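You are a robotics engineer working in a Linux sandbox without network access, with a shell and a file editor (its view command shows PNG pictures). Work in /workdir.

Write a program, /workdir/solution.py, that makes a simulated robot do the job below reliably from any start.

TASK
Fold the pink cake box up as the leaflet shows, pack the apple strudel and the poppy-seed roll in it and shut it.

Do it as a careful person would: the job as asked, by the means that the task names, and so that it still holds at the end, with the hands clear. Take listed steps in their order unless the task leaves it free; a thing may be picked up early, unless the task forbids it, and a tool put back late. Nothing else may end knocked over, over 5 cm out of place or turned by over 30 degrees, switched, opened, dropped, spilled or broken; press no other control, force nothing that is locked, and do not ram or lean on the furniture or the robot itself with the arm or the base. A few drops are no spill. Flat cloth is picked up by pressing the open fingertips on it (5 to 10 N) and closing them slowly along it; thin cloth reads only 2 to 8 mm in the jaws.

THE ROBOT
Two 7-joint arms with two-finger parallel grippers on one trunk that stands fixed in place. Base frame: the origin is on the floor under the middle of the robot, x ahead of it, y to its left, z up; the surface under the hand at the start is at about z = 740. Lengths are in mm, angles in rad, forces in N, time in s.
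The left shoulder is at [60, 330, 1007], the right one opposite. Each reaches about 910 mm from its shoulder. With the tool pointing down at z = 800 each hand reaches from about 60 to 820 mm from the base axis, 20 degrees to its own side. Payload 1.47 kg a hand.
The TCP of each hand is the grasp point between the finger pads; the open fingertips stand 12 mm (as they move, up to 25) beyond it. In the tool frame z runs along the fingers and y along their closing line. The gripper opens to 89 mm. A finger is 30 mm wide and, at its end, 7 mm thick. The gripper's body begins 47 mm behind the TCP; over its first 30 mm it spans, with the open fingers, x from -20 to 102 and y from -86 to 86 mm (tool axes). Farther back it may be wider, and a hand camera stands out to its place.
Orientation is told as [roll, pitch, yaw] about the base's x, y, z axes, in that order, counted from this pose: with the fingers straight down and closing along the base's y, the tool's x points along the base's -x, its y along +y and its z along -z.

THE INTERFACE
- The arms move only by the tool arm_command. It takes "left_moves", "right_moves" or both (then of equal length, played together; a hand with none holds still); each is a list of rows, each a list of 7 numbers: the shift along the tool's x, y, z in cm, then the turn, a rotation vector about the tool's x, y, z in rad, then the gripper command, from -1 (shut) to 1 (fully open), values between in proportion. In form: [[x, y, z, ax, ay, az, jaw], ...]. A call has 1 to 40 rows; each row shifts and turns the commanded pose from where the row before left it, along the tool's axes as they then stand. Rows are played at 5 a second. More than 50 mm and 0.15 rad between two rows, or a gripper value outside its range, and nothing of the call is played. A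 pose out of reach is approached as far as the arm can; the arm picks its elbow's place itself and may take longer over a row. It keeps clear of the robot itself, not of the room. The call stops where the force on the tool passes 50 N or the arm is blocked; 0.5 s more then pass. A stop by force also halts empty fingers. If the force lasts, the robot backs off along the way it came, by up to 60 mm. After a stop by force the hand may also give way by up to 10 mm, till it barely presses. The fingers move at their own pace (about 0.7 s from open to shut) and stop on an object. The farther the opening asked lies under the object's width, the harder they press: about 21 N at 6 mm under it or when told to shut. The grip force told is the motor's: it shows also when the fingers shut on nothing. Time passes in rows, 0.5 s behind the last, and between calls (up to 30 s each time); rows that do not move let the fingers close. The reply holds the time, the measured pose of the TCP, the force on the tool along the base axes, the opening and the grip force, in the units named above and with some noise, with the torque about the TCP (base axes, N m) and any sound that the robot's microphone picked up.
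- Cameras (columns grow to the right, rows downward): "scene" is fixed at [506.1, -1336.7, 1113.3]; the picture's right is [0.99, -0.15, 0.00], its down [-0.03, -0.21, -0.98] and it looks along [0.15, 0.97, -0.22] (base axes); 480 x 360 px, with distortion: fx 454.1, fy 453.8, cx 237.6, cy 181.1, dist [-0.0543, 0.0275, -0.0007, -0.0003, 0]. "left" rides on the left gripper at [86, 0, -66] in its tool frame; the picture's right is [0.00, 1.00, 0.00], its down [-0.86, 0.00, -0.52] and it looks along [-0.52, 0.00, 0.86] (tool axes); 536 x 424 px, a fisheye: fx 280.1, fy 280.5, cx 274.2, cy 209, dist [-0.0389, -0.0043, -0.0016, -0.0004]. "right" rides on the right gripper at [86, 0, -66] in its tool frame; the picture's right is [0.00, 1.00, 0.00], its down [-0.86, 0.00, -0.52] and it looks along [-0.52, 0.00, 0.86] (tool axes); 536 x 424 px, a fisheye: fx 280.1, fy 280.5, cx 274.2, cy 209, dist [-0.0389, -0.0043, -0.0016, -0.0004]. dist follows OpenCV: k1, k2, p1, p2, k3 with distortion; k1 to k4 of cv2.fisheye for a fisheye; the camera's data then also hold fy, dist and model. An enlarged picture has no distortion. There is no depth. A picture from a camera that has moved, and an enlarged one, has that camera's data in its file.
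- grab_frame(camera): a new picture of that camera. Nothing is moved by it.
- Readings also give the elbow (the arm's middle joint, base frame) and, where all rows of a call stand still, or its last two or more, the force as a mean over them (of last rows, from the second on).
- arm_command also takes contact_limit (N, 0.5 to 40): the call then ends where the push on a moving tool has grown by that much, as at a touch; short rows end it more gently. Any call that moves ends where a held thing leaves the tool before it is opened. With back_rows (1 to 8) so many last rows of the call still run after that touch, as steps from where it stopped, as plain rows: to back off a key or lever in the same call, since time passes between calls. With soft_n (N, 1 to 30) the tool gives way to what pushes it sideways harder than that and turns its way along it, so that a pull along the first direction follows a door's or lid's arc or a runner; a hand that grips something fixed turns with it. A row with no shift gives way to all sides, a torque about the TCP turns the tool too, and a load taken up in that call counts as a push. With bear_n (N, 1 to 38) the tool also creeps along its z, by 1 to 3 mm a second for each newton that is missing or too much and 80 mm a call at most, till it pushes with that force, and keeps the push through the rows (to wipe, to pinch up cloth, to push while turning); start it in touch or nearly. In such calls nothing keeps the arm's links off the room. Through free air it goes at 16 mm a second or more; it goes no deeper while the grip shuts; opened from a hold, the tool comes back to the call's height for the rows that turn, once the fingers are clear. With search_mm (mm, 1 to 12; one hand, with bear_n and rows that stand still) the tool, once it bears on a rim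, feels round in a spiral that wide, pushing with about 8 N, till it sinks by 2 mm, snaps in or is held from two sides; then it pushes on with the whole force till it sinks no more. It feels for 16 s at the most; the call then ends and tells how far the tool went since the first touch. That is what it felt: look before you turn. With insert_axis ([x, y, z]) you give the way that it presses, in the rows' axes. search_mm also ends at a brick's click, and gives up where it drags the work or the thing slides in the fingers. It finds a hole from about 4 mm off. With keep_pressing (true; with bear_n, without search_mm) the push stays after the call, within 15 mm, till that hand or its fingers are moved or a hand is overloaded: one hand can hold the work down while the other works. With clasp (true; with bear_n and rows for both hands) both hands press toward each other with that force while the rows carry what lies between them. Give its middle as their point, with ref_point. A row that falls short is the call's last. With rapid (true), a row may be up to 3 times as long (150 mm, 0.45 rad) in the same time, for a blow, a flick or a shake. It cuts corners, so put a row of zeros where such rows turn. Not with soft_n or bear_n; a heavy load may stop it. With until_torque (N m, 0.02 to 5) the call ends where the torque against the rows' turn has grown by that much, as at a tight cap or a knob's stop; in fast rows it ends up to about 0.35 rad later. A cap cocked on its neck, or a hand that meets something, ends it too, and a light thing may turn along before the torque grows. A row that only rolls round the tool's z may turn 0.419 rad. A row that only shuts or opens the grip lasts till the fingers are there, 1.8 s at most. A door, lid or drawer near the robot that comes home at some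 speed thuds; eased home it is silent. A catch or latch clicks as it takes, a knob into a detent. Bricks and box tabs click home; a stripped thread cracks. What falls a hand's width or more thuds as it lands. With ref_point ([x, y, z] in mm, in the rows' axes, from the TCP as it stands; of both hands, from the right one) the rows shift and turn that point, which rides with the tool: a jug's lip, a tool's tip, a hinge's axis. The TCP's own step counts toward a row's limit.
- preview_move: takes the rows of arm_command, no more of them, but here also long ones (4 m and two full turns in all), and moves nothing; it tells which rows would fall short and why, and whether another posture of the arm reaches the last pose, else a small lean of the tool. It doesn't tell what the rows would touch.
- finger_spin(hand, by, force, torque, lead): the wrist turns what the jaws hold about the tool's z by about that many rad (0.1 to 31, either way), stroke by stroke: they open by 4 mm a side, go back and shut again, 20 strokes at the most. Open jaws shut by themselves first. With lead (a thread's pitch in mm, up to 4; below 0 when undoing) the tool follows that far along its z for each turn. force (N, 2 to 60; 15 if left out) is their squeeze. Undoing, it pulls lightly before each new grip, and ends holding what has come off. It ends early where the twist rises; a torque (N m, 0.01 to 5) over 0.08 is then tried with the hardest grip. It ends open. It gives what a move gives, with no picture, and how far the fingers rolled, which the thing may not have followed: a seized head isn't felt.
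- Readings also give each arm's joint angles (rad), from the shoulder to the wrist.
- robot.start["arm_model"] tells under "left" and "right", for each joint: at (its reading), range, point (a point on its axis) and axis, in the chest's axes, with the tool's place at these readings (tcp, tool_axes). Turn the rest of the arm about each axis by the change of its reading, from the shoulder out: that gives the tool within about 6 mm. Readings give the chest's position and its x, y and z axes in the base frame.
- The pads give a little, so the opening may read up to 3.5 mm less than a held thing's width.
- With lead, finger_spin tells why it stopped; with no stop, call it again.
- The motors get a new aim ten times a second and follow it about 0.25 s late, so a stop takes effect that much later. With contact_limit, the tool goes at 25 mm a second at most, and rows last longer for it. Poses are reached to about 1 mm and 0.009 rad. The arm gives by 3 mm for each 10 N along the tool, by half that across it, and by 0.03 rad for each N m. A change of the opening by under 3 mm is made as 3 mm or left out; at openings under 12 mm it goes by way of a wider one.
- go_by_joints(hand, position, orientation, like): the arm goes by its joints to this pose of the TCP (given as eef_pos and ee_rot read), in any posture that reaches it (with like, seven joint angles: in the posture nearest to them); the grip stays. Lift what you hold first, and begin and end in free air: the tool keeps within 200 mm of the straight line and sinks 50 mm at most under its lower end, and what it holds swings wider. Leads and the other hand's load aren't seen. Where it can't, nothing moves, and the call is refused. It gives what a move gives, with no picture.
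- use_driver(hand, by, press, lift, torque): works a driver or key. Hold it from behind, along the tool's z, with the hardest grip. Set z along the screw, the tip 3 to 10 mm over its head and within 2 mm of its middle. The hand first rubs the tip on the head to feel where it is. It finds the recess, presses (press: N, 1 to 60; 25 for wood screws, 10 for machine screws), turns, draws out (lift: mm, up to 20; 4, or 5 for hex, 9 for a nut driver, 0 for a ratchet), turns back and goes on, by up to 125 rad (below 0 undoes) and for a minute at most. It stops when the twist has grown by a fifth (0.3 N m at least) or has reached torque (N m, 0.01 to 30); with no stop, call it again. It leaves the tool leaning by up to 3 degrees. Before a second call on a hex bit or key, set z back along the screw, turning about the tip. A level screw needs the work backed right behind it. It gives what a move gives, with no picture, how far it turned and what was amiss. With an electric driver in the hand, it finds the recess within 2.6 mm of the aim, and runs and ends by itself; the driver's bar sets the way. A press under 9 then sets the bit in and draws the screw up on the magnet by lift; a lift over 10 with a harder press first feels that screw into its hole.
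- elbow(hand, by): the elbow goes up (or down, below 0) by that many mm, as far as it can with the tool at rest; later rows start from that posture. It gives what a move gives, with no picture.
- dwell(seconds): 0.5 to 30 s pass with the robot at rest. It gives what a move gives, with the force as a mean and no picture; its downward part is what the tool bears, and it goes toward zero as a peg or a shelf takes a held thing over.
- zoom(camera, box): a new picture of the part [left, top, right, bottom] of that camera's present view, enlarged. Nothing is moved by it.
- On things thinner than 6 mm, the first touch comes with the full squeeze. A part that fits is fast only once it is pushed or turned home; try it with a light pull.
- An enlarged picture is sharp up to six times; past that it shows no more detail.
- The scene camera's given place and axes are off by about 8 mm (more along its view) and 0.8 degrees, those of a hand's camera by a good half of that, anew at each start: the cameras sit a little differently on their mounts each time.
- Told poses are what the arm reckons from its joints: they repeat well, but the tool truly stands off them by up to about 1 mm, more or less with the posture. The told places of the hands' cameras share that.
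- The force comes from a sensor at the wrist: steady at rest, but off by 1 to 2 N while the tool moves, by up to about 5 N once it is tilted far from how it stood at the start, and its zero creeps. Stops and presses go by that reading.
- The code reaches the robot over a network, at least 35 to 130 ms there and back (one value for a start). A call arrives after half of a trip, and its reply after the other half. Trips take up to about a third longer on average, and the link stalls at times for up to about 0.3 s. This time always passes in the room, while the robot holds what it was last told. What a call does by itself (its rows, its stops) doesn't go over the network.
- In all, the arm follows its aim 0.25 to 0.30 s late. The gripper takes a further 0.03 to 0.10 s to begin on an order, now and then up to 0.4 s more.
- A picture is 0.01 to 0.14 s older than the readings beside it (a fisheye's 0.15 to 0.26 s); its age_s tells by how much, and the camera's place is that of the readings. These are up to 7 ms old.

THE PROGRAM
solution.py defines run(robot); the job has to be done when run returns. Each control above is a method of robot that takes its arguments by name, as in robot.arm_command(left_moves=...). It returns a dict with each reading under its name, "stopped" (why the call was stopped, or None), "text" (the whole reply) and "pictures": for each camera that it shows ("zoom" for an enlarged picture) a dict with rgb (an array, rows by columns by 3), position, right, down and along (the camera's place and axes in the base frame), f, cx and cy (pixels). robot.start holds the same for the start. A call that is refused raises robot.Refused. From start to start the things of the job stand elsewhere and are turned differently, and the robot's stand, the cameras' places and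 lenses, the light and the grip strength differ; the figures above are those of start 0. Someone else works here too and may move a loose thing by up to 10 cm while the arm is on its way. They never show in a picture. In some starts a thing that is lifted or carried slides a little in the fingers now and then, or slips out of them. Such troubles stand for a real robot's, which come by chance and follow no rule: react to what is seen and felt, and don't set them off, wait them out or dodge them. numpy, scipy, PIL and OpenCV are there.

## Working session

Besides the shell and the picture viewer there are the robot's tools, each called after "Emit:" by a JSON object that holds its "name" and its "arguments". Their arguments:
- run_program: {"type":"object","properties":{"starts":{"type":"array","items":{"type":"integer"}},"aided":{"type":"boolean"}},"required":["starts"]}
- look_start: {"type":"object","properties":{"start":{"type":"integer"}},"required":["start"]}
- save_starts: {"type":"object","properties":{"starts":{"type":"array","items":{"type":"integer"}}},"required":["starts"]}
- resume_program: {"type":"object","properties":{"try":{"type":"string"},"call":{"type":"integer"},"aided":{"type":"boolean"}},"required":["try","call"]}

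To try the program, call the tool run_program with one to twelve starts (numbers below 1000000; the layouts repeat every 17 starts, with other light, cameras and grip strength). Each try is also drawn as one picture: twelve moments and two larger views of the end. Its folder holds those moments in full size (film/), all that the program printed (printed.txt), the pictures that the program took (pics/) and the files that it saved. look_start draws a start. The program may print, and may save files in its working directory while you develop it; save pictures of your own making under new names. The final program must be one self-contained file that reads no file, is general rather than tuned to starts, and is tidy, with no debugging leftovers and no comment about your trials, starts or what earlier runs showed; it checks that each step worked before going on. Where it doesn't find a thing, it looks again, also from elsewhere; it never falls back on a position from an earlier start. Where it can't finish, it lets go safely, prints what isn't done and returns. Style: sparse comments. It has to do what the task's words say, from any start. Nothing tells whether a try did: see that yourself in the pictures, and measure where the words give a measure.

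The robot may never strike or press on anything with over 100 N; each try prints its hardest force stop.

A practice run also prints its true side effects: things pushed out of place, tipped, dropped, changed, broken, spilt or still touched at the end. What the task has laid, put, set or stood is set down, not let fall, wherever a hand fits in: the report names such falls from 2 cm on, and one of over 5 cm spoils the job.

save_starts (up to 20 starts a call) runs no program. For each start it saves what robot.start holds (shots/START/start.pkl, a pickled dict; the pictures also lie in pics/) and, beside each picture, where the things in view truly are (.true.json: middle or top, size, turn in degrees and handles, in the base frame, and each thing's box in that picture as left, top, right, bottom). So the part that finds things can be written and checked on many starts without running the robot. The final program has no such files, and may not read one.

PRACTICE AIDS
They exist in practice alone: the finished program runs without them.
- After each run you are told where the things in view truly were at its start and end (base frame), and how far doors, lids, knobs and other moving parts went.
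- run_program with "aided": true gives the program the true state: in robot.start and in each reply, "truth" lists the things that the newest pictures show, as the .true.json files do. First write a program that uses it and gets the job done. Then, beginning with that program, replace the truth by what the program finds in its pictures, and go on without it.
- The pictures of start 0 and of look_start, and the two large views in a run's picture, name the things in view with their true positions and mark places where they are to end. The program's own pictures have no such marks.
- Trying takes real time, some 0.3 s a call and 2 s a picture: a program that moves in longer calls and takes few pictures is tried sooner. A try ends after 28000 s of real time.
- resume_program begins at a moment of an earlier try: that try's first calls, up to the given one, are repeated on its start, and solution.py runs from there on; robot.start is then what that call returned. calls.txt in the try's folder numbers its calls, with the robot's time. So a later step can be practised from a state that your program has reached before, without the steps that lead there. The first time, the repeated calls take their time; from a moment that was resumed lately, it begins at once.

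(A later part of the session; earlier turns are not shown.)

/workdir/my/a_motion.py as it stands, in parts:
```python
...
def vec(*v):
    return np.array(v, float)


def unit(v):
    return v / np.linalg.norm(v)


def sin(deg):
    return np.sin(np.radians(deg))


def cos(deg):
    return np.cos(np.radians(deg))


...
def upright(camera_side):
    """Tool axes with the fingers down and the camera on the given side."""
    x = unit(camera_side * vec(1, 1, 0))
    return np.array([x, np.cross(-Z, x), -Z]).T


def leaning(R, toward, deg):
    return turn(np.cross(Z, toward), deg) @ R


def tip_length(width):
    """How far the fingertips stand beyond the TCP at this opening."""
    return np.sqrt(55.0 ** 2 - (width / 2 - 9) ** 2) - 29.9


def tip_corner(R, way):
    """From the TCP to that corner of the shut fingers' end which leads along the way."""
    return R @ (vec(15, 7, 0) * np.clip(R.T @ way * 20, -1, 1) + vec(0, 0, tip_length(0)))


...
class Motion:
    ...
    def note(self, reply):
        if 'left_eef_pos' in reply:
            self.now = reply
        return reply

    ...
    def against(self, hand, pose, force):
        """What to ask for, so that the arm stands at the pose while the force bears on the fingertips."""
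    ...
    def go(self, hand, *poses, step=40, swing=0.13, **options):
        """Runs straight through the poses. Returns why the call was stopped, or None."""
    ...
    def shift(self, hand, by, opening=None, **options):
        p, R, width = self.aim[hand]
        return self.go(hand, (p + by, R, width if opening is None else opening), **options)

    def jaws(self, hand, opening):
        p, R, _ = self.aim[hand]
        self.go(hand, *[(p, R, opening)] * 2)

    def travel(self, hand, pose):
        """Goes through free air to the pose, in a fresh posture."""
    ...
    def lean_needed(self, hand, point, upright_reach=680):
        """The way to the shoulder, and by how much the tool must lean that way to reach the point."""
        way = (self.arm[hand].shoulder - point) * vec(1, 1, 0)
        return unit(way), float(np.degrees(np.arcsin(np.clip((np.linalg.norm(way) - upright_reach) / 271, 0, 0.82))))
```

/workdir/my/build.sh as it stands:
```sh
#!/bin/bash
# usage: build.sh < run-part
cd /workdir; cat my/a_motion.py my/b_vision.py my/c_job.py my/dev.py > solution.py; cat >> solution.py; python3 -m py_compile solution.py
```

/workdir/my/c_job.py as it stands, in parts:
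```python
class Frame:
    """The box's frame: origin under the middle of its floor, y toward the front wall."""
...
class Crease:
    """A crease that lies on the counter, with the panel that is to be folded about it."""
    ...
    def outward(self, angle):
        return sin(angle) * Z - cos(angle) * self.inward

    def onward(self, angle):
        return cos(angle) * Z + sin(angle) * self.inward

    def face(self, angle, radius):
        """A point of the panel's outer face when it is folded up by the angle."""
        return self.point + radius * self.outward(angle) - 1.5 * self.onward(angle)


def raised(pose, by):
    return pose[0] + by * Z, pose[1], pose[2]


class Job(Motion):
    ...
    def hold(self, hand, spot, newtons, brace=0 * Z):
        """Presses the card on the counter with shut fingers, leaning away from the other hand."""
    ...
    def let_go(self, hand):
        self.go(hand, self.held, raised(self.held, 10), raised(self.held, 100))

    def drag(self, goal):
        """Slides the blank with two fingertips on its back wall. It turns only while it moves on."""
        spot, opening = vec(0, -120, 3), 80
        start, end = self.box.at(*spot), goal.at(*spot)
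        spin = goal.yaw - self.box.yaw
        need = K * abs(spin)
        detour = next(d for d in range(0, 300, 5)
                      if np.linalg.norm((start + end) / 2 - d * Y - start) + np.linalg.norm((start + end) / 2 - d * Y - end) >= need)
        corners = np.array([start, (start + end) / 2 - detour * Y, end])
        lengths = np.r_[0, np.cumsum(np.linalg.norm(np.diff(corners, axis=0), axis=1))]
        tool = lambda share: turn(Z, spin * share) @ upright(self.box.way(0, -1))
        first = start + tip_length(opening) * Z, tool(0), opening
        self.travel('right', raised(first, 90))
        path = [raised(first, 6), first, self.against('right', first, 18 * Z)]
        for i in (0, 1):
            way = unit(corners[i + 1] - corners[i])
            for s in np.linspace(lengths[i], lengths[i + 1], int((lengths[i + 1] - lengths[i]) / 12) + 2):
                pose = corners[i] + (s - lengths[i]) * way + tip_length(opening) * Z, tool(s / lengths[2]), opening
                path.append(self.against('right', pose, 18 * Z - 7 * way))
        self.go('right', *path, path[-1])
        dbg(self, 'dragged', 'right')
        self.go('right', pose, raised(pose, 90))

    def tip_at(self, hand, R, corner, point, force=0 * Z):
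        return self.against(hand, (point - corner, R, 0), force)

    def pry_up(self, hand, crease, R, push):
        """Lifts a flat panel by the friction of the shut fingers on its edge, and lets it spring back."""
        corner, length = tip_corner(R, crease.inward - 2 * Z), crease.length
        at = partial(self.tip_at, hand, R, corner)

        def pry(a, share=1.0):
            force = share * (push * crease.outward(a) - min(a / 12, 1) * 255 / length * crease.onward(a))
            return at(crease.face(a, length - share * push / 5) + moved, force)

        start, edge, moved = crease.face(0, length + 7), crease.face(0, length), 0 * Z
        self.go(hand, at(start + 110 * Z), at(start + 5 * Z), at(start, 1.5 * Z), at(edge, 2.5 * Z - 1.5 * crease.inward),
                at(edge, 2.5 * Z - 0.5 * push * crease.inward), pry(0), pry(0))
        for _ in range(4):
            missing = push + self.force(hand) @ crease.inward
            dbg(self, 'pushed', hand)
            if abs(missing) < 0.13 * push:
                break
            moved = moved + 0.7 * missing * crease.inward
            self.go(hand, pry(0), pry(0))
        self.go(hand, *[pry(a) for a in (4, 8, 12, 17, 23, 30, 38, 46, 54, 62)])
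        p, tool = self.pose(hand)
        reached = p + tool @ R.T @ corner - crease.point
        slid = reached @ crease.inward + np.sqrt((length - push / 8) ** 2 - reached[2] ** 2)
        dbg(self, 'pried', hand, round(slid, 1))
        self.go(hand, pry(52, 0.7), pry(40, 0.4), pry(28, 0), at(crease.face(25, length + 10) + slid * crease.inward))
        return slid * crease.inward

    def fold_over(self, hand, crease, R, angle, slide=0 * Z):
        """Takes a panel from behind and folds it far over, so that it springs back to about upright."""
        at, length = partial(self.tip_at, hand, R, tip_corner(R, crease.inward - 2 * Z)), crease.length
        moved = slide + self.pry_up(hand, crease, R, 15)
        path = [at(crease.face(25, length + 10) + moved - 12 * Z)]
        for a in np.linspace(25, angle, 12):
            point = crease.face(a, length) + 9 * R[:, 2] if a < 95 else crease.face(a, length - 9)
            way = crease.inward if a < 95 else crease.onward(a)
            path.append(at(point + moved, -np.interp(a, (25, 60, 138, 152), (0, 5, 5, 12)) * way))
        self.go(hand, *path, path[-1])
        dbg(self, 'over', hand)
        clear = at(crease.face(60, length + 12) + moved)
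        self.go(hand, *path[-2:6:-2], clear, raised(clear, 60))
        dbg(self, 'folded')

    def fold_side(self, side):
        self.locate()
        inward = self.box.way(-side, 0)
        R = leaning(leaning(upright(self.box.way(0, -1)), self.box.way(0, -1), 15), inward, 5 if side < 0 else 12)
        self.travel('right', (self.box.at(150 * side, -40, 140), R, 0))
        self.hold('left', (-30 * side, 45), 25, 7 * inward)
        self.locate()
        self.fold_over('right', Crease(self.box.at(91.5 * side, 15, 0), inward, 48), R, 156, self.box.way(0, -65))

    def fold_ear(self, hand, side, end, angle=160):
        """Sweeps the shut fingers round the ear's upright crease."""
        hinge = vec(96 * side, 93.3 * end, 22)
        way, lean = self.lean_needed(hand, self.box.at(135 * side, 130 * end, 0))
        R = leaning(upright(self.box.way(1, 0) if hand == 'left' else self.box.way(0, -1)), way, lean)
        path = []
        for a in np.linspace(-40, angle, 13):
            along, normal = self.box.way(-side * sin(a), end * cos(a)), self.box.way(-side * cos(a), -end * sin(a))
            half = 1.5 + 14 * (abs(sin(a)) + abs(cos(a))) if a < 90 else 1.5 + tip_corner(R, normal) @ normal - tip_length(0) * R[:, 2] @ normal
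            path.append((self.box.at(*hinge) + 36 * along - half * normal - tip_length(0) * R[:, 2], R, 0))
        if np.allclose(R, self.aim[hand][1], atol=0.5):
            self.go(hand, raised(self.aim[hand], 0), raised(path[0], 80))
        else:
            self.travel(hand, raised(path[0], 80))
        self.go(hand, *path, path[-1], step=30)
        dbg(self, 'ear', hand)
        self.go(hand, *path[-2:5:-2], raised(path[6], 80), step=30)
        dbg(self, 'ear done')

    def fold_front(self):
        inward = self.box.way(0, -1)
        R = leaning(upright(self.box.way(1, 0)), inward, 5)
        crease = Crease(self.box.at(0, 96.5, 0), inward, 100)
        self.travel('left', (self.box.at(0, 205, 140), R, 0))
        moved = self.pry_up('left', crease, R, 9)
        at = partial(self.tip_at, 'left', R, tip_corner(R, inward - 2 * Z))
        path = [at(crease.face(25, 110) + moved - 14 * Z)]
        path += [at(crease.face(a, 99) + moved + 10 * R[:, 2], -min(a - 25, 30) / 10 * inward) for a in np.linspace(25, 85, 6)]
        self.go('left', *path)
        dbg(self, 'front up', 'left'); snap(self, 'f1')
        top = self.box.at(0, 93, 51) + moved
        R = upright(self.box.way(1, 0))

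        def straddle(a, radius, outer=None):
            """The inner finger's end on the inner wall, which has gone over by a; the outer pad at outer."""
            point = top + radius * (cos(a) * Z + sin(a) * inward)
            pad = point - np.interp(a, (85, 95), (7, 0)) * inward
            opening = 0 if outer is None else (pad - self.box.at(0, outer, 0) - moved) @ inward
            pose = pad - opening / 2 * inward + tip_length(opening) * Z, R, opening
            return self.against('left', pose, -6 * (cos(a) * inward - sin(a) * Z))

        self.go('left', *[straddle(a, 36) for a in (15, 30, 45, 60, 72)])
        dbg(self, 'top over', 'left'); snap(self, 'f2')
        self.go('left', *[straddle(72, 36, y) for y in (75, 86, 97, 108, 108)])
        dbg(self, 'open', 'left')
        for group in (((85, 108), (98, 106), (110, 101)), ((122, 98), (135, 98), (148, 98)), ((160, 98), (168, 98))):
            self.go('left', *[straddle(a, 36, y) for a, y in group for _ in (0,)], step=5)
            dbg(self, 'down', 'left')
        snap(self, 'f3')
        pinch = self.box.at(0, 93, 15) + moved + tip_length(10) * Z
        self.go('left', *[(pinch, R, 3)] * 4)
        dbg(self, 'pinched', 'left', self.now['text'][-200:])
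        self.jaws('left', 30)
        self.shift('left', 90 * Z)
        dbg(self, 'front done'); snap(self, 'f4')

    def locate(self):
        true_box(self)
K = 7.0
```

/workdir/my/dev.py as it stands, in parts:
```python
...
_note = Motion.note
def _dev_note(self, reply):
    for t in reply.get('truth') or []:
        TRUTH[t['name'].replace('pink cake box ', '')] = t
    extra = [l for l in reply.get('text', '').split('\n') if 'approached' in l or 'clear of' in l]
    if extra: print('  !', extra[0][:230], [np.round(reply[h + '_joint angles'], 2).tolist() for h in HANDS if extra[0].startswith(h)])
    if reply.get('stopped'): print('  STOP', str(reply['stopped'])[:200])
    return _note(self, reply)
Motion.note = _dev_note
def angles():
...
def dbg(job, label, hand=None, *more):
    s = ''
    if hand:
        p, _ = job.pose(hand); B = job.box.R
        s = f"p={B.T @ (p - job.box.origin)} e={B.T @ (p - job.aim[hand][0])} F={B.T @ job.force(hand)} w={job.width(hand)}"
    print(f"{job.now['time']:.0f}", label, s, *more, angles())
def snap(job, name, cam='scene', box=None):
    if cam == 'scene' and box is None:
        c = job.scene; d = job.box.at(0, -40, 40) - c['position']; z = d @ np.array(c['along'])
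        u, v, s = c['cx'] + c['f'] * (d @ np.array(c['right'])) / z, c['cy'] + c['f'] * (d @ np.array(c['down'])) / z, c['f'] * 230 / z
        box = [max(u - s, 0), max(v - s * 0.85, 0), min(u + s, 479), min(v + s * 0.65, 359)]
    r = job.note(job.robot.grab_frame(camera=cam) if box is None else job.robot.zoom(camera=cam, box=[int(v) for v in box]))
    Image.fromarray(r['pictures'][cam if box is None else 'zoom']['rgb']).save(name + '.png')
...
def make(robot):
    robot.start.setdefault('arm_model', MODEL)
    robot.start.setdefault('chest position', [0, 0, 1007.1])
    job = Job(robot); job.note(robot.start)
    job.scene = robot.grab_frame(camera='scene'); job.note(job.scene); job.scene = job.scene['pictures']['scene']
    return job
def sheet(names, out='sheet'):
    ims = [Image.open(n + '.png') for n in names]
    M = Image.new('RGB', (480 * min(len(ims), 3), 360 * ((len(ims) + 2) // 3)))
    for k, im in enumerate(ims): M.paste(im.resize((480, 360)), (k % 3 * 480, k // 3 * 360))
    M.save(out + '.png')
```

```bash
cd /workdir; python3 - <<'EOF'
s=open('my/a_motion.py').read()
s+='''
    def lean_along(self, hand, point, way, least=0):
        """By how much the tool must lean along the way to reach the point."""
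        offset = (point - self.arm[hand].shoulder) * vec(1, 1, 0)
        return next((a for a in range(least, 40) if np.linalg.norm(offset + 271 * sin(a) * way) < 660), 40)

    def wait(self, seconds):
        self.note(self.robot.dwell(seconds=seconds))
'''
open('my/a_motion.py','w').write(s)
s=open('my/c_job.py').read()
a=s.index("    def drag"); b=s.index("    def tip_at")
s=s[:a]+'''    def drag(self, spot, target):
        """Presses the shut fingers lightly on a spot of the blank and slides that spot to the target."""
        start = self.box.at(*spot, 3)
        way, lean = max((self.lean_needed('right', p) for p in (start, target)), key=lambda v: v[1])
        R = leaning(upright(-way), way, max(lean, 5))
        at = partial(self.tip_at, 'right', R, tip_corner(R, -Z))
        run = (target - start) * vec(1, 1, 0)
        self.travel('right', at(start + 90 * Z))
        path = [at(start + 6 * Z), at(start), at(start, 7 * Z)]
        path += [at(start + run * s, 7 * Z - 3 * unit(run)) for s in np.linspace(0, 1, 2 + int(np.linalg.norm(run) / 20))]
        self.go('right', *path, path[-1])
        dbg(self, 'dragged', 'right')
        self.go('right', at(start + run), at(start + run + 90 * Z))

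    def place_blank(self, goal):
        """Walks the blank to the goal, one end at a time."""
        for _ in range(8):
            self.locate()
            side = 1 if self.box.yaw < goal.yaw else -1
            spots = (-117 * side, 120), (106 * side, -245)
            ways = [goal.at(*s, 0) - self.box.at(*s, 0) for s in spots]
            if max(np.linalg.norm(w) for w in ways) < 22:
                return
            spot, way = max(zip(spots, ways), key=lambda v: np.linalg.norm(v[1]))
            self.drag(spot, self.box.at(*spot, 0) + way)

'''+s[b:]
s=s.replace("def pry_up(self, hand, crease, R, push):","def pry_up(self, hand, crease, R, push, moment):").replace("* 255 / length","* moment / length")
s=s.replace("self.pry_up(hand, crease, R, 15)","self.pry_up(hand, crease, R, 15, 255)")
a=s.index("        path = [at(crease.face(25, length + 10) + moved - 12 * Z)]"); b=s.index("    def fold_side")
s=s[:a]+'''        path = [at(crease.face(25, length + 10) + moved - 12 * Z)]
        for a in np.linspace(25, angle, 12):
            point = crease.face(a, length) + 7 * R[:, 2] if a < 95 else crease.face(a, length - 7)
            way = crease.inward if a < 95 else crease.onward(a)
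            path.append(at(point + moved, -np.interp(a, (25, 60, 138, 150), (0, 5, 5, 18)) * way))
        self.go(hand, *path)
        self.wait(5)
        dbg(self, 'over', hand)
        self.go(hand, *[at(crease.face(a, length - 7) + moved) for a in (130, 105)], at(crease.face(75, length + 15) + moved),
                at(crease.face(75, length + 15) + moved + 45 * Z))
        dbg(self, 'folded')

'''+s[b:]
s=s.replace("np.linspace(-40, angle, 13)","np.linspace(-65, angle, 15)").replace("*path[-2:5:-2], raised(path[6], 80)","*path[-2:7:-2], raised(path[8], 80)")
a=s.index("    def fold_front"); b=s.index("    def locate")
s=s[:a]+'''    def fold_front(self):
        inward, back = self.box.way(0, -1), self.box.way(-1, 0)
        level = leaning(upright(-back), back, self.lean_along('left', self.box.at(0, 55, 0), back))
        R = leaning(level, inward, 5)
        self.travel('left', (self.box.at(0, 205, 140), R, 0))
        moved = self.pry_up('left', Crease(self.box.at(0, 144.5, 0), inward, 52), R, 12, 175)
        wall = Crease(self.box.at(0, 96.5, 0) + moved, inward, 48)

        def raising(a, bend, force):
            """The finger behind the inner wall's end while the front wall stands at a."""
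            top = wall.point + 48 * wall.outward(a) + 7 * wall.outward(a + 0.84 * bend) - 1.5 * wall.onward(a + bend)
            R = leaning(level, inward, np.interp(a, (30, 80), (-20, 0)))
            down = wall.outward(np.maximum(a + bend, 70))
            return self.tip_at('left', R, tip_corner(R, inward - 2 * Z), top + 45 * wall.outward(a + bend) - 10 * down,
                               -force * wall.onward(a + bend))

        first = raising(0, 25, 0)
        self.go('left', (first[0] - 6 * inward, *first[1:]), first, raising(0, 42, 1), *[raising(a, 57, 2.3) for a in range(8, 90, 10)])
        dbg(self, 'front up', 'left'); snap(self, 'f1')
        top = self.box.at(0, 93, 51) + moved

        def straddle(a, outer=None, radius=36):
            """The inner finger's end on the inner wall, which has gone over by a; the outer pad at outer."""
            point = top + radius * (cos(a) * Z + sin(a) * inward)
            pad = point - np.interp(a, (85, 95), (7, 0)) * inward
            opening = 0 if outer is None else (pad - self.box.at(0, outer, 0) - moved) @ inward
            pose = pad - opening / 2 * inward - level @ vec(-15, 0, tip_length(opening)), level, opening
            return self.against('left', pose, -4 * (cos(a) * inward - sin(a) * Z))

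        self.go('left', *[straddle(a) for a in (60, 72)])
        dbg(self, 'top over', 'left'); snap(self, 'f2')
        self.go('left', *[straddle(72, y) for y in (75, 86, 97, 108, 108)])
        dbg(self, 'open', 'left')
        for group in (((85, 108), (98, 106), (110, 101)), ((122, 98), (135, 98), (148, 98)), ((160, 98), (168, 98))):
            self.go('left', *[straddle(a, y) for a, y in group], step=5)
            dbg(self, 'down', 'left')
        snap(self, 'f3')
        pinch = self.box.at(0, 93, 13) + moved - level @ vec(-15, 0, tip_length(10))
        self.go('left', *[(pinch, level, 3)] * 4)
        dbg(self, 'pinched', 'left', [l for l in self.now['text'].split('\\n') if 'sound' in l or 'click' in l or 'heard' in l])
        self.jaws('left', 30)
        self.shift('left', 90 * Z)
        dbg(self, 'front done'); snap(self, 'f4')

'''+s[b:]
s=s.replace("K = 7.0\n","")
open('my/c_job.py','w').write(s)
s=open('my/dev.py').read()
s=s.replace("    return _note(self, reply)\n","    for l in reply.get('text', '').split('\\n'):\n        if any(w in l for w in ('sound', 'click', 'heard', 'thud', 'crack')): print('  SOUND', l[:150])\n    return _note(self, reply)\n")
open('my/dev.py','w').write(s)
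s=open('my/c_job.py').read()
s=s.replace(""", [l for l in self.now['text'].split('\\n') if 'sound' in l or 'click' in l or 'heard' in l])""",")").replace("            dbg(self, 'pushed', hand)\n","")
open('my/c_job.py','w').write(s)
EOF
my/build.sh <<'EOF'
def run(robot):
    job=make(robot); job.locate()
    job.place_blank(Frame(vec(530,-260,740),0))
    job.fold_side(-1); job.let_go('left'); job.shift('left', vec(-50, 150, 50))
    job.fold_side(1)
    job.locate()
    for side in (1,-1): job.fold_ear('right',side,-1)
    job.let_go('left'); job.shift('left', vec(-50, 200, 50)); job.locate()
    job.hold('right',(0,-60),25); job.locate()
    for side in (1,-1): job.fold_ear('left',side,1)
    snap(job,'c')
    job.fold_front(); sheet(['c','f1','f2','f3','f4'])
EOF
```

```text
(no output)
```

Emit:
{"name": "run_program", "arguments": {"starts": [8], "aided": true}}

```text
start 8: the program ran to its end; ended at 172 s after 79 calls; force stops 0; side effects: cake box is still touched; picture: runs/035_start8/film.png
truly, at the start (base frame, mm): pink cake box middle [637.0, -379.0, 741.0], turned 139.0 degrees; apple strudel middle [598.0, 17.0, 769.0], turned 93.0 degrees; pink cake box inside top [636.0, -380.0, 743.0], turned 139.0 degrees; poppy-seed roll middle [594.0, 101.0, 769.0], turned 93.0 degrees; cooling board middle [596.0, 59.0, 747.0], turned 93.0 degrees; pink cake box right back ear middle [471.0, -394.0, 741.0], turned to 0.0 degrees (shut 90.0, open 0.0); pink cake box right side middle [550.0, -303.0, 741.0], turned to 0.0 degrees (shut 90.0, open 0.0); pink cake box right lid wing middle [401.0, -491.0, 741.0], turned to 0.0 degrees (shut 90.0, open 0.0); pink cake box back wall middle [558.0, -470.0, 741.0], turned to -0.0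 degrees (shut 90.0, open 0.0); pink cake box right front ear middle [630.0, -210.0, 741.0], turned to -0.0 degrees (shut 90.0, open 0.0); pink cake box lid middle [483.0, -558.0, 741.0], turned to 0.0 degrees (shut 90.0, open 0.0); pink cake box front wall middle [716.0, -287.0, 741.0], turned to -0.0 degrees (shut 90.0, open 0.0)
truly, at the end (base frame, mm): pink cake box middle [536.0, -261.0, 741.0], turned 178.0 degrees; apple strudel middle [598.0, 17.0, 769.0], turned 93.0 degrees; pink cake box inside top [536.0, -263.0, 743.0], turned 178.0 degrees; poppy-seed roll middle [594.0, 101.0, 769.0], turned 93.0 degrees; pink cake box inner wall middle [539.0, -154.0, 801.0], turned to 34.2 degrees (shut 90.0, open 0.0); pink cake box back wall middle [532.0, -382.0, 742.0], turned to 0.3 degrees (shut 90.0, open 0.0); pink cake box right back ear middle [469.0, -354.0, 765.0], turned to 87.5 degrees (shut 90.0, open 0.0); pink cake box left back ear middle [597.0, -359.0, 765.0], turned to 84.7 degrees (shut 90.0, open 0.0); pink cake box wall top middle [539.0, -136.0, 782.0], turned to 53.4 degrees (shut 90.0, open 0.0); pink cake box right side middle [444.0, -259.0, 766.0], turned to 90.3 degrees (shut 90.0, open 0.0); pink cake box left side middle [627.0, -264.0, 766.0], turned to 90.4 degrees (shut 90.0, open 0.0); pink cake box front wall middle [539.0, -150.0, 760.0], turned to 51.1 degrees (shut 90.0, open 0.0); pink cake box left front ear middle [601.0, -169.0, 765.0], turned to 87.6 degrees (shut 90.0, open 0.0); pink cake box right front ear middle [476.0, -165.0, 765.0], turned to 87.6 degrees (shut 90.0, open 0.0); pink cake box lid middle [529.0, -498.0, 742.0], turned to -0.3 degrees (shut 90.0, open 0.0); pink cake box right lid wing middle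 [423.0, -498.0, 742.0], turned to 0.0 degrees (shut 90.0, open 0.0)
truly, parts that move: pink cake box right back ear turns from 90 (shut) to 0 (open) degrees: 0 at the start, -68.8 to 164.9 on the way, 87.5 at the end; pink cake box right side turns from 90 (shut) to 0 (open) degrees: 0 at the start, -0.3 to 157.8 on the way, 90.3 at the end; pink cake box right lid wing turns from 90 (shut) to 0 (open) degrees: 0 at the start, 0 to 0 on the way, 0 at the end; pink cake box back wall turns from 90 (shut) to 0 (open) degrees: -0 at the start, -0.1 to 0.3 on the way, 0.3 at the end; pink cake box right front ear turns from 90 (shut) to 0 (open) degrees: -0 at the start, -68.8 to 161.1 on the way, 87.6 at the end; pink cake box lid turns from 90 (shut) to 0 (open) degrees: 0 at the start, -0.3 to 0.1 on the way, -0.3 at the end; pink cake box front wall turns from 90 (shut) to 0 (open) degrees: -0 at the start, -0.1 to 91.1 on the way, 51.1 at the end; pink cake box wall top turns from 90 (shut) to 0 (open) degrees: -0 at the start, -0 to 97.7 on the way, 53.4 at the end
e=[5.  2.7 5.5] F=[3.1 1.9 8.7] w=0.0  |535 -259 -3
57 hold p=[32.6 42.1 30.7] e=[12.2 -4.2 28.4] F=[ 6.2  1.  24.6] w=0.0 True  |535 -260 -3
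63 pried p=[-115.8   22.4   67.7] e=[-3.7 -0.   1.5] F=[-11.5  -2.2  10.2] w=0.0 5.7 Rside=60 |537 -260 -2
73 over p=[-52.8 -41.3  44.5] e=[0.3 0.6 3.5] F=[-2.8  2.4  9. ] w=0.0 Rbear=-69 Rside=158 Rfear=-69 |537 -261 -2
75 folded  Rbear=-36 Rside=91 Rfear=-36 |537 -261 -2
85 hold p=[-26.6  41.6  30.7] e=[-0.1 -9.3 22.8] F=[-8.   1.3 25.4] w=0.0 True  |536 -260 -2
90 pried p=[113.9  23.   67.8] e=[ 8.4 -2.3 11.6] F=[11.7 -1.3 10.6] w=0.0 4.5 Lside=60 |536 -260 -2
101 over p=[ 51.5 -41.3  42.7] e=[ 8.9 -0.9 10.7] F=[ 7.  -0.4 12.7] w=0.0 Lfear=-76 Lside=160 Lbear=-76 |536 -260 -2
103 folded  Lfear=-41 Lside=92 Lbear=-41 |536 -260 -2
109 ear p=[ 71.6 -63.3  46.3] e=[ 0.3  0.6 -0.1] F=[-0.8  0.1  0.1] w=0.0 Lside=83 Lbear=165 |536 -260 -2
111 ear done  Lbear=85 |536 -260 -2
119 ear p=[-70.3 -64.7  46.1] e=[ 1.  -0.7 -0.3] F=[ 0.5 -0.3  0.7] w=0.0 Rbear=165 Rside=82 |537 -260 -2
121 ear done  Rbear=88 |537 -260 -2
130 hold p=[  0.2 -54.6  30.3] e=[ 7.2 -1.2 14.4] F=[ 0.4  0.6 24.9] w=0.0 True  |536 -259 -2
136 ear p=[60.5 69.8 45. ] e=[-0.5 -0.2  0. ] F=[-0.7  0.4  0.3] w=0.0 Lfear=161 |536 -259 -2
139 ear done  Lfear=83 |536 -259 -2
145 ear p=[-65.8  65.6  45.8] e=[ 1.   0.  -0.6] F=[0.4 0.2 0.4] w=0.0 Rside=85 Rfear=161 |536 -259 -2
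147 ear done  Rfear=83 |536 -259 -2
154 pried p=[  5.7 173.   70.5] e=[3.5 5.4 2.6] F=[0.8 8.4 7. ] w=0.0 6.0 walltop=36 innerwall=24 |536 -262 -2
159 front up p=[  4.7  65.3 102.8] e=[-0.8 -0.2  0.5] F=[-0.5  2.2  2.3] w=0.0 Rfear=94 fwall=91 walltop=38 innerwall=18 Lfear=94 |536 -262 -2
160 top over p=[ 4.8 58.  89.3] e=[-0.4 -1.6  2.6] F=[-0.5  1.5  3.9] w=0.0 Rfear=97 walltop=55 innerwall=21 Lfear=97 |536 -262 -2
162 open p=[ 3.7 77.4 88.8] e=[-1.7 -3.4  2.7] F=[-0.1 -0.9  3.5] w=42.4 walltop=58 |536 -262 -2
164 down p=[ 4.4 73.9 67.5] e=[-1.8 -2.1  5.3] F=[-3.1  3.   7.3] w=43.2 Rside=88 Rfear=95 walltop=80 innerwall=28 Lfear=95 Lside=88 |536 -262 -2
166 down p=[ 7.  82.3 52.8] e=[ 0.3 -0.8  6.7] F=[-1.5  4.7  9.7] w=25.7 Rside=90 Rfear=92 walltop=98 innerwall=47 Lfear=92 Lside=90 |536 -262 -2
167 down p=[ 6.7 85.7 50.1] e=[-0.4 -3.4  7.6] F=[-1.9  2.4 10.5] w=20.5 Rfear=90 innerwall=61 Lfear=90 |536 -262 -2
168 pinched p=[ 6.8 85.8 50.1] e=[ 0.8 -1.2  8.6] F=[-2.6  5.4 12.4] w=20.0 walltop=96 |536 -262 -2
172 front done  Rfear=88 fwall=51 walltop=53 innerwall=34 Lfear=88 |536 -261 -2
```

```bash
cd /workdir; ls; ls my runs; cat my/build.sh; cat my/a_motion.py
```

```text
__pycache__
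my
pics
runs
shots
solution.py
start0
my:
a_motion.py
all_left_0.png
all_left_1.png
all_right_0.png
all_right_1.png
all_scene_0.png
all_scene_1.png
b_vision.py
blank.png
build.sh
c_job.py
c_job_old.py
cam.py
dev.py
geo.py
kin.py
lay.py
leaf.png
lib0.py
lib0_old.py
m.png
m2.png
mont.py
r1.py

runs:
002_start7
003_start2
004_start7
005_start6
006_start6
007_start0
008_start0
009_start0
010_start0
011_start0
012_start0
013_start0
014_start0
015_start0
016_start0
017_start0
018_start0
019_start0
020_start0
021_start0
022_start0
023_start0
024_start0
025_start0
026_start0
027_start8
028_start8
029_start8
030_start8
031_start8
032_start8
033_start8
034_start8
035_start8
#!/bin/bash
# usage: build.sh < run-part
cd /workdir; cat my/a_motion.py my/b_vision.py my/c_job.py my/dev.py > solution.py; cat >> solution.py; python3 -m py_compile solution.py
from functools import partial

import cv2
import numpy as np
from scipy import ndimage
from scipy.optimize import least_squares
from scipy.spatial.transform import Rotation as Rot

X, Y, Z = np.eye(3)
DOWN = np.diag([-1.0, 1.0, -1.0])
HANDS = ('left', 'right')
OTHER = {'left': 'right', 'right': 'left'}
JOINT_GIVE = np.array([0.2, 0.7, 2.0, 1.0, 5.7, 3.6, 0.0]) * 1e-6


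class Failed(Exception):
    pass


def vec(*v):
    return np.array(v, float)


def unit(v):
    return v / np.linalg.norm(v)


def sin(deg):
    return np.sin(np.radians(deg))


def cos(deg):
    return np.cos(np.radians(deg))


def turn(axis, deg):
    return Rot.from_rotvec(np.radians(deg) * unit(axis)).as_matrix()


def upright(camera_side):
    """Tool axes with the fingers down and the camera on the given side."""
    x = unit(camera_side * vec(1, 1, 0))
    return np.array([x, np.cross(-Z, x), -Z]).T


def leaning(R, toward, deg):
    return turn(np.cross(Z, toward), deg) @ R


def tip_length(width):
    """How far the fingertips stand beyond the TCP at this opening."""
    return np.sqrt(55.0 ** 2 - (width / 2 - 9) ** 2) - 29.9


def tip_corner(R, way):
    """From the TCP to that corner of the shut fingers' end which leads along the way."""
    return R @ (vec(15, 7, 0) * np.clip(R.T @ way * 20, -1, 1) + vec(0, 0, tip_length(0)))


class Arm:
    """Kinematics of one arm, to ask for postures that are far from the joints' ends."""

    def __init__(self, model, chest):
        self.zero = np.array(model['at'])
        self.points = np.array(model['point']) + chest
        self.axes = np.array([unit(np.array(a, float)) for a in model['axis']])
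        self.tcp = np.array(model['tcp']) + chest
        self.tool = Rot.from_matrix(np.array(model['tool_axes']).T).as_matrix()
        self.shoulder = self.points[0]

    def forward(self, q):
        R, t, points, axes = np.eye(3), np.zeros(3), [], []
        for point, axis, angle in zip(self.points, self.axes, q - self.zero):
            points.append(R @ point + t)
            axes.append(R @ axis)
            E = cv2.Rodrigues(axis * angle)[0]
            t, R = t + R @ (point - E @ point), R @ E
        return R @ self.tcp + t, R @ self.tool, np.array(points), np.array(axes)

    def posture(self, p, R):
        wrist = p - 247 * R[:, 2] - self.shoulder
        heading, sign = np.arctan2(wrist[1], wrist[0]), np.sign(self.axes[0, 2])
        roll = (heading - np.arctan2(R[1, 0], R[0, 0]) + np.pi) % (2 * np.pi) - np.pi
        q = vec(sign * heading, 0.3, 0, 1.5, 0, 1.2, sign * roll)
        for i in range(50):
            at, tool, points, axes = self.forward(q)
            error = np.r_[(p - at) / 300, cv2.Rodrigues(R @ tool.T)[0].ravel()]
            J = np.vstack([np.cross(axes, at - points).T / 300, axes.T])
            inverse = J.T @ np.linalg.inv(J @ J.T + 1e-4 * np.eye(6))
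            step = inverse @ error
            if i < 38:
                step -= (np.eye(7) - inverse @ J) @ (q * vec(0, 0, 0.4, 0, 0.2, 0, 0))
            q += step * min(1, 0.4 / (np.abs(step).max() + 1e-9))
        return q


class Motion:
    """Moves the hands through poses (position, tool axes, opening) given in the base frame."""

    def __init__(self, robot):
        self.robot, self.now = robot, robot.start
        chest = np.array(robot.start['chest position'], float)
        self.arm = {h: Arm(robot.start['arm_model'][h], chest) for h in HANDS}
        self.aim = {h: (*self.pose(h), min(self.width(h), 89)) for h in HANDS}

    def note(self, reply):
        if 'left_eef_pos' in reply:
            self.now = reply
        return reply

    def pose(self, hand):
        R = Rot.from_euler('xyz', self.now[hand + '_ee_rot']).as_matrix() @ DOWN
        return np.array(self.now[hand + '_eef_pos'], float), R

    def width(self, hand):
        return self.now[hand + '_gripper_width']

    def force(self, hand):
        return np.array(self.now[hand + '_ft_force'], float)

    def sync(self, hand):
        self.aim[hand] = (*self.pose(hand), self.aim[hand][2])

    def against(self, hand, pose, force):
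        """What to ask for, so that the arm stands at the pose while the force bears on the fingertips."""
        p, R, opening = pose
        at, _, points, axes = self.arm[hand].forward(np.array(self.now[hand + '_joint angles']))
        J = np.vstack([np.cross(axes, at - points).T, axes.T])
        give = J @ (JOINT_GIVE * (J.T @ np.r_[force, np.cross(24 * R[:, 2], force)]))
        shift = give[:3] + 0.06 * force + 0.3 * R[:, 2] * (R[:, 2] @ force)
        return p - shift, Rot.from_rotvec(-give[3:]).as_matrix() @ R, opening

    def go(self, hand, *poses, step=40, swing=0.13, **options):
        """Runs straight through the poses. Returns why the call was stopped, or None."""
        p, R, width = self.aim[hand]
        rows = []
        for target, tool, opening in poses:
            spin = Rot.from_matrix(R.T @ tool).as_rotvec()
            n = int(np.ceil(max(np.linalg.norm(target - p) / step, np.linalg.norm(spin) / swing, 1e-9)))
            for i in range(1, n + 1):
                jaw = np.clip((width + (opening - width) * i / n) / 44.5 - 1, -1, 1)
                rows.append([float(v) for v in (*(R.T @ (target - p) / n / 10), *(spin / n), jaw)])
                R = R @ Rot.from_rotvec(spin / n).as_matrix()
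            p, R, width = target, tool, opening
        self.aim[hand] = p, R, width
        for i in range(0, len(rows), 40):
            reply = self.note(self.robot.arm_command(**{hand + '_moves': rows[i:i + 40]}, **options))
            if reply['stopped']:
                self.sync(hand)
                return reply['stopped']
            if 'approached as far as' in reply['text']:
                self.sync(hand)
                if np.linalg.norm(self.aim[hand][0] - p) > 12:
                    raise Failed(f'the {hand} hand fell short of a pose')
        return None

    def shift(self, hand, by, opening=None, **options):
        p, R, width = self.aim[hand]
        return self.go(hand, (p + by, R, width if opening is None else opening), **options)

    def jaws(self, hand, opening):
        p, R, _ = self.aim[hand]
        self.go(hand, *[(p, R, opening)] * 2)

    def travel(self, hand, pose):
        """Goes through free air to the pose, in a fresh posture."""
        p, R, opening = pose
        angles = Rot.from_matrix(R @ DOWN).as_euler('xyz')
        like = self.arm[hand].posture(p, R)
        self.note(self.robot.go_by_joints(hand=hand, position=p.tolist(), orientation=angles.tolist(),
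                                          like=like.tolist()))
        self.sync(hand)
        if self.now['stopped']:
            raise Failed(f'the {hand} hand met something on its way')
        self.aim[hand] = p, R, self.aim[hand][2]
        if abs(opening - self.aim[hand][2]) > 1:
            self.jaws(hand, opening)

    def lean_needed(self, hand, point, upright_reach=680):
        """The way to the shoulder, and by how much the tool must lean that way to reach the point."""
        way = (self.arm[hand].shoulder - point) * vec(1, 1, 0)
        return unit(way), float(np.degrees(np.arcsin(np.clip((np.linalg.norm(way) - upright_reach) / 271, 0, 0.82))))

    def lean_along(self, hand, point, way, least=0):
        """By how much the tool must lean along the way to reach the point."""
        offset = (point - self.arm[hand].shoulder) * vec(1, 1, 0)
        return next((a for a in range(least, 40) if np.linalg.norm(offset + 271 * sin(a) * way) < 660), 40)

    def wait(self, seconds):
        self.note(self.robot.dwell(seconds=seconds))
```

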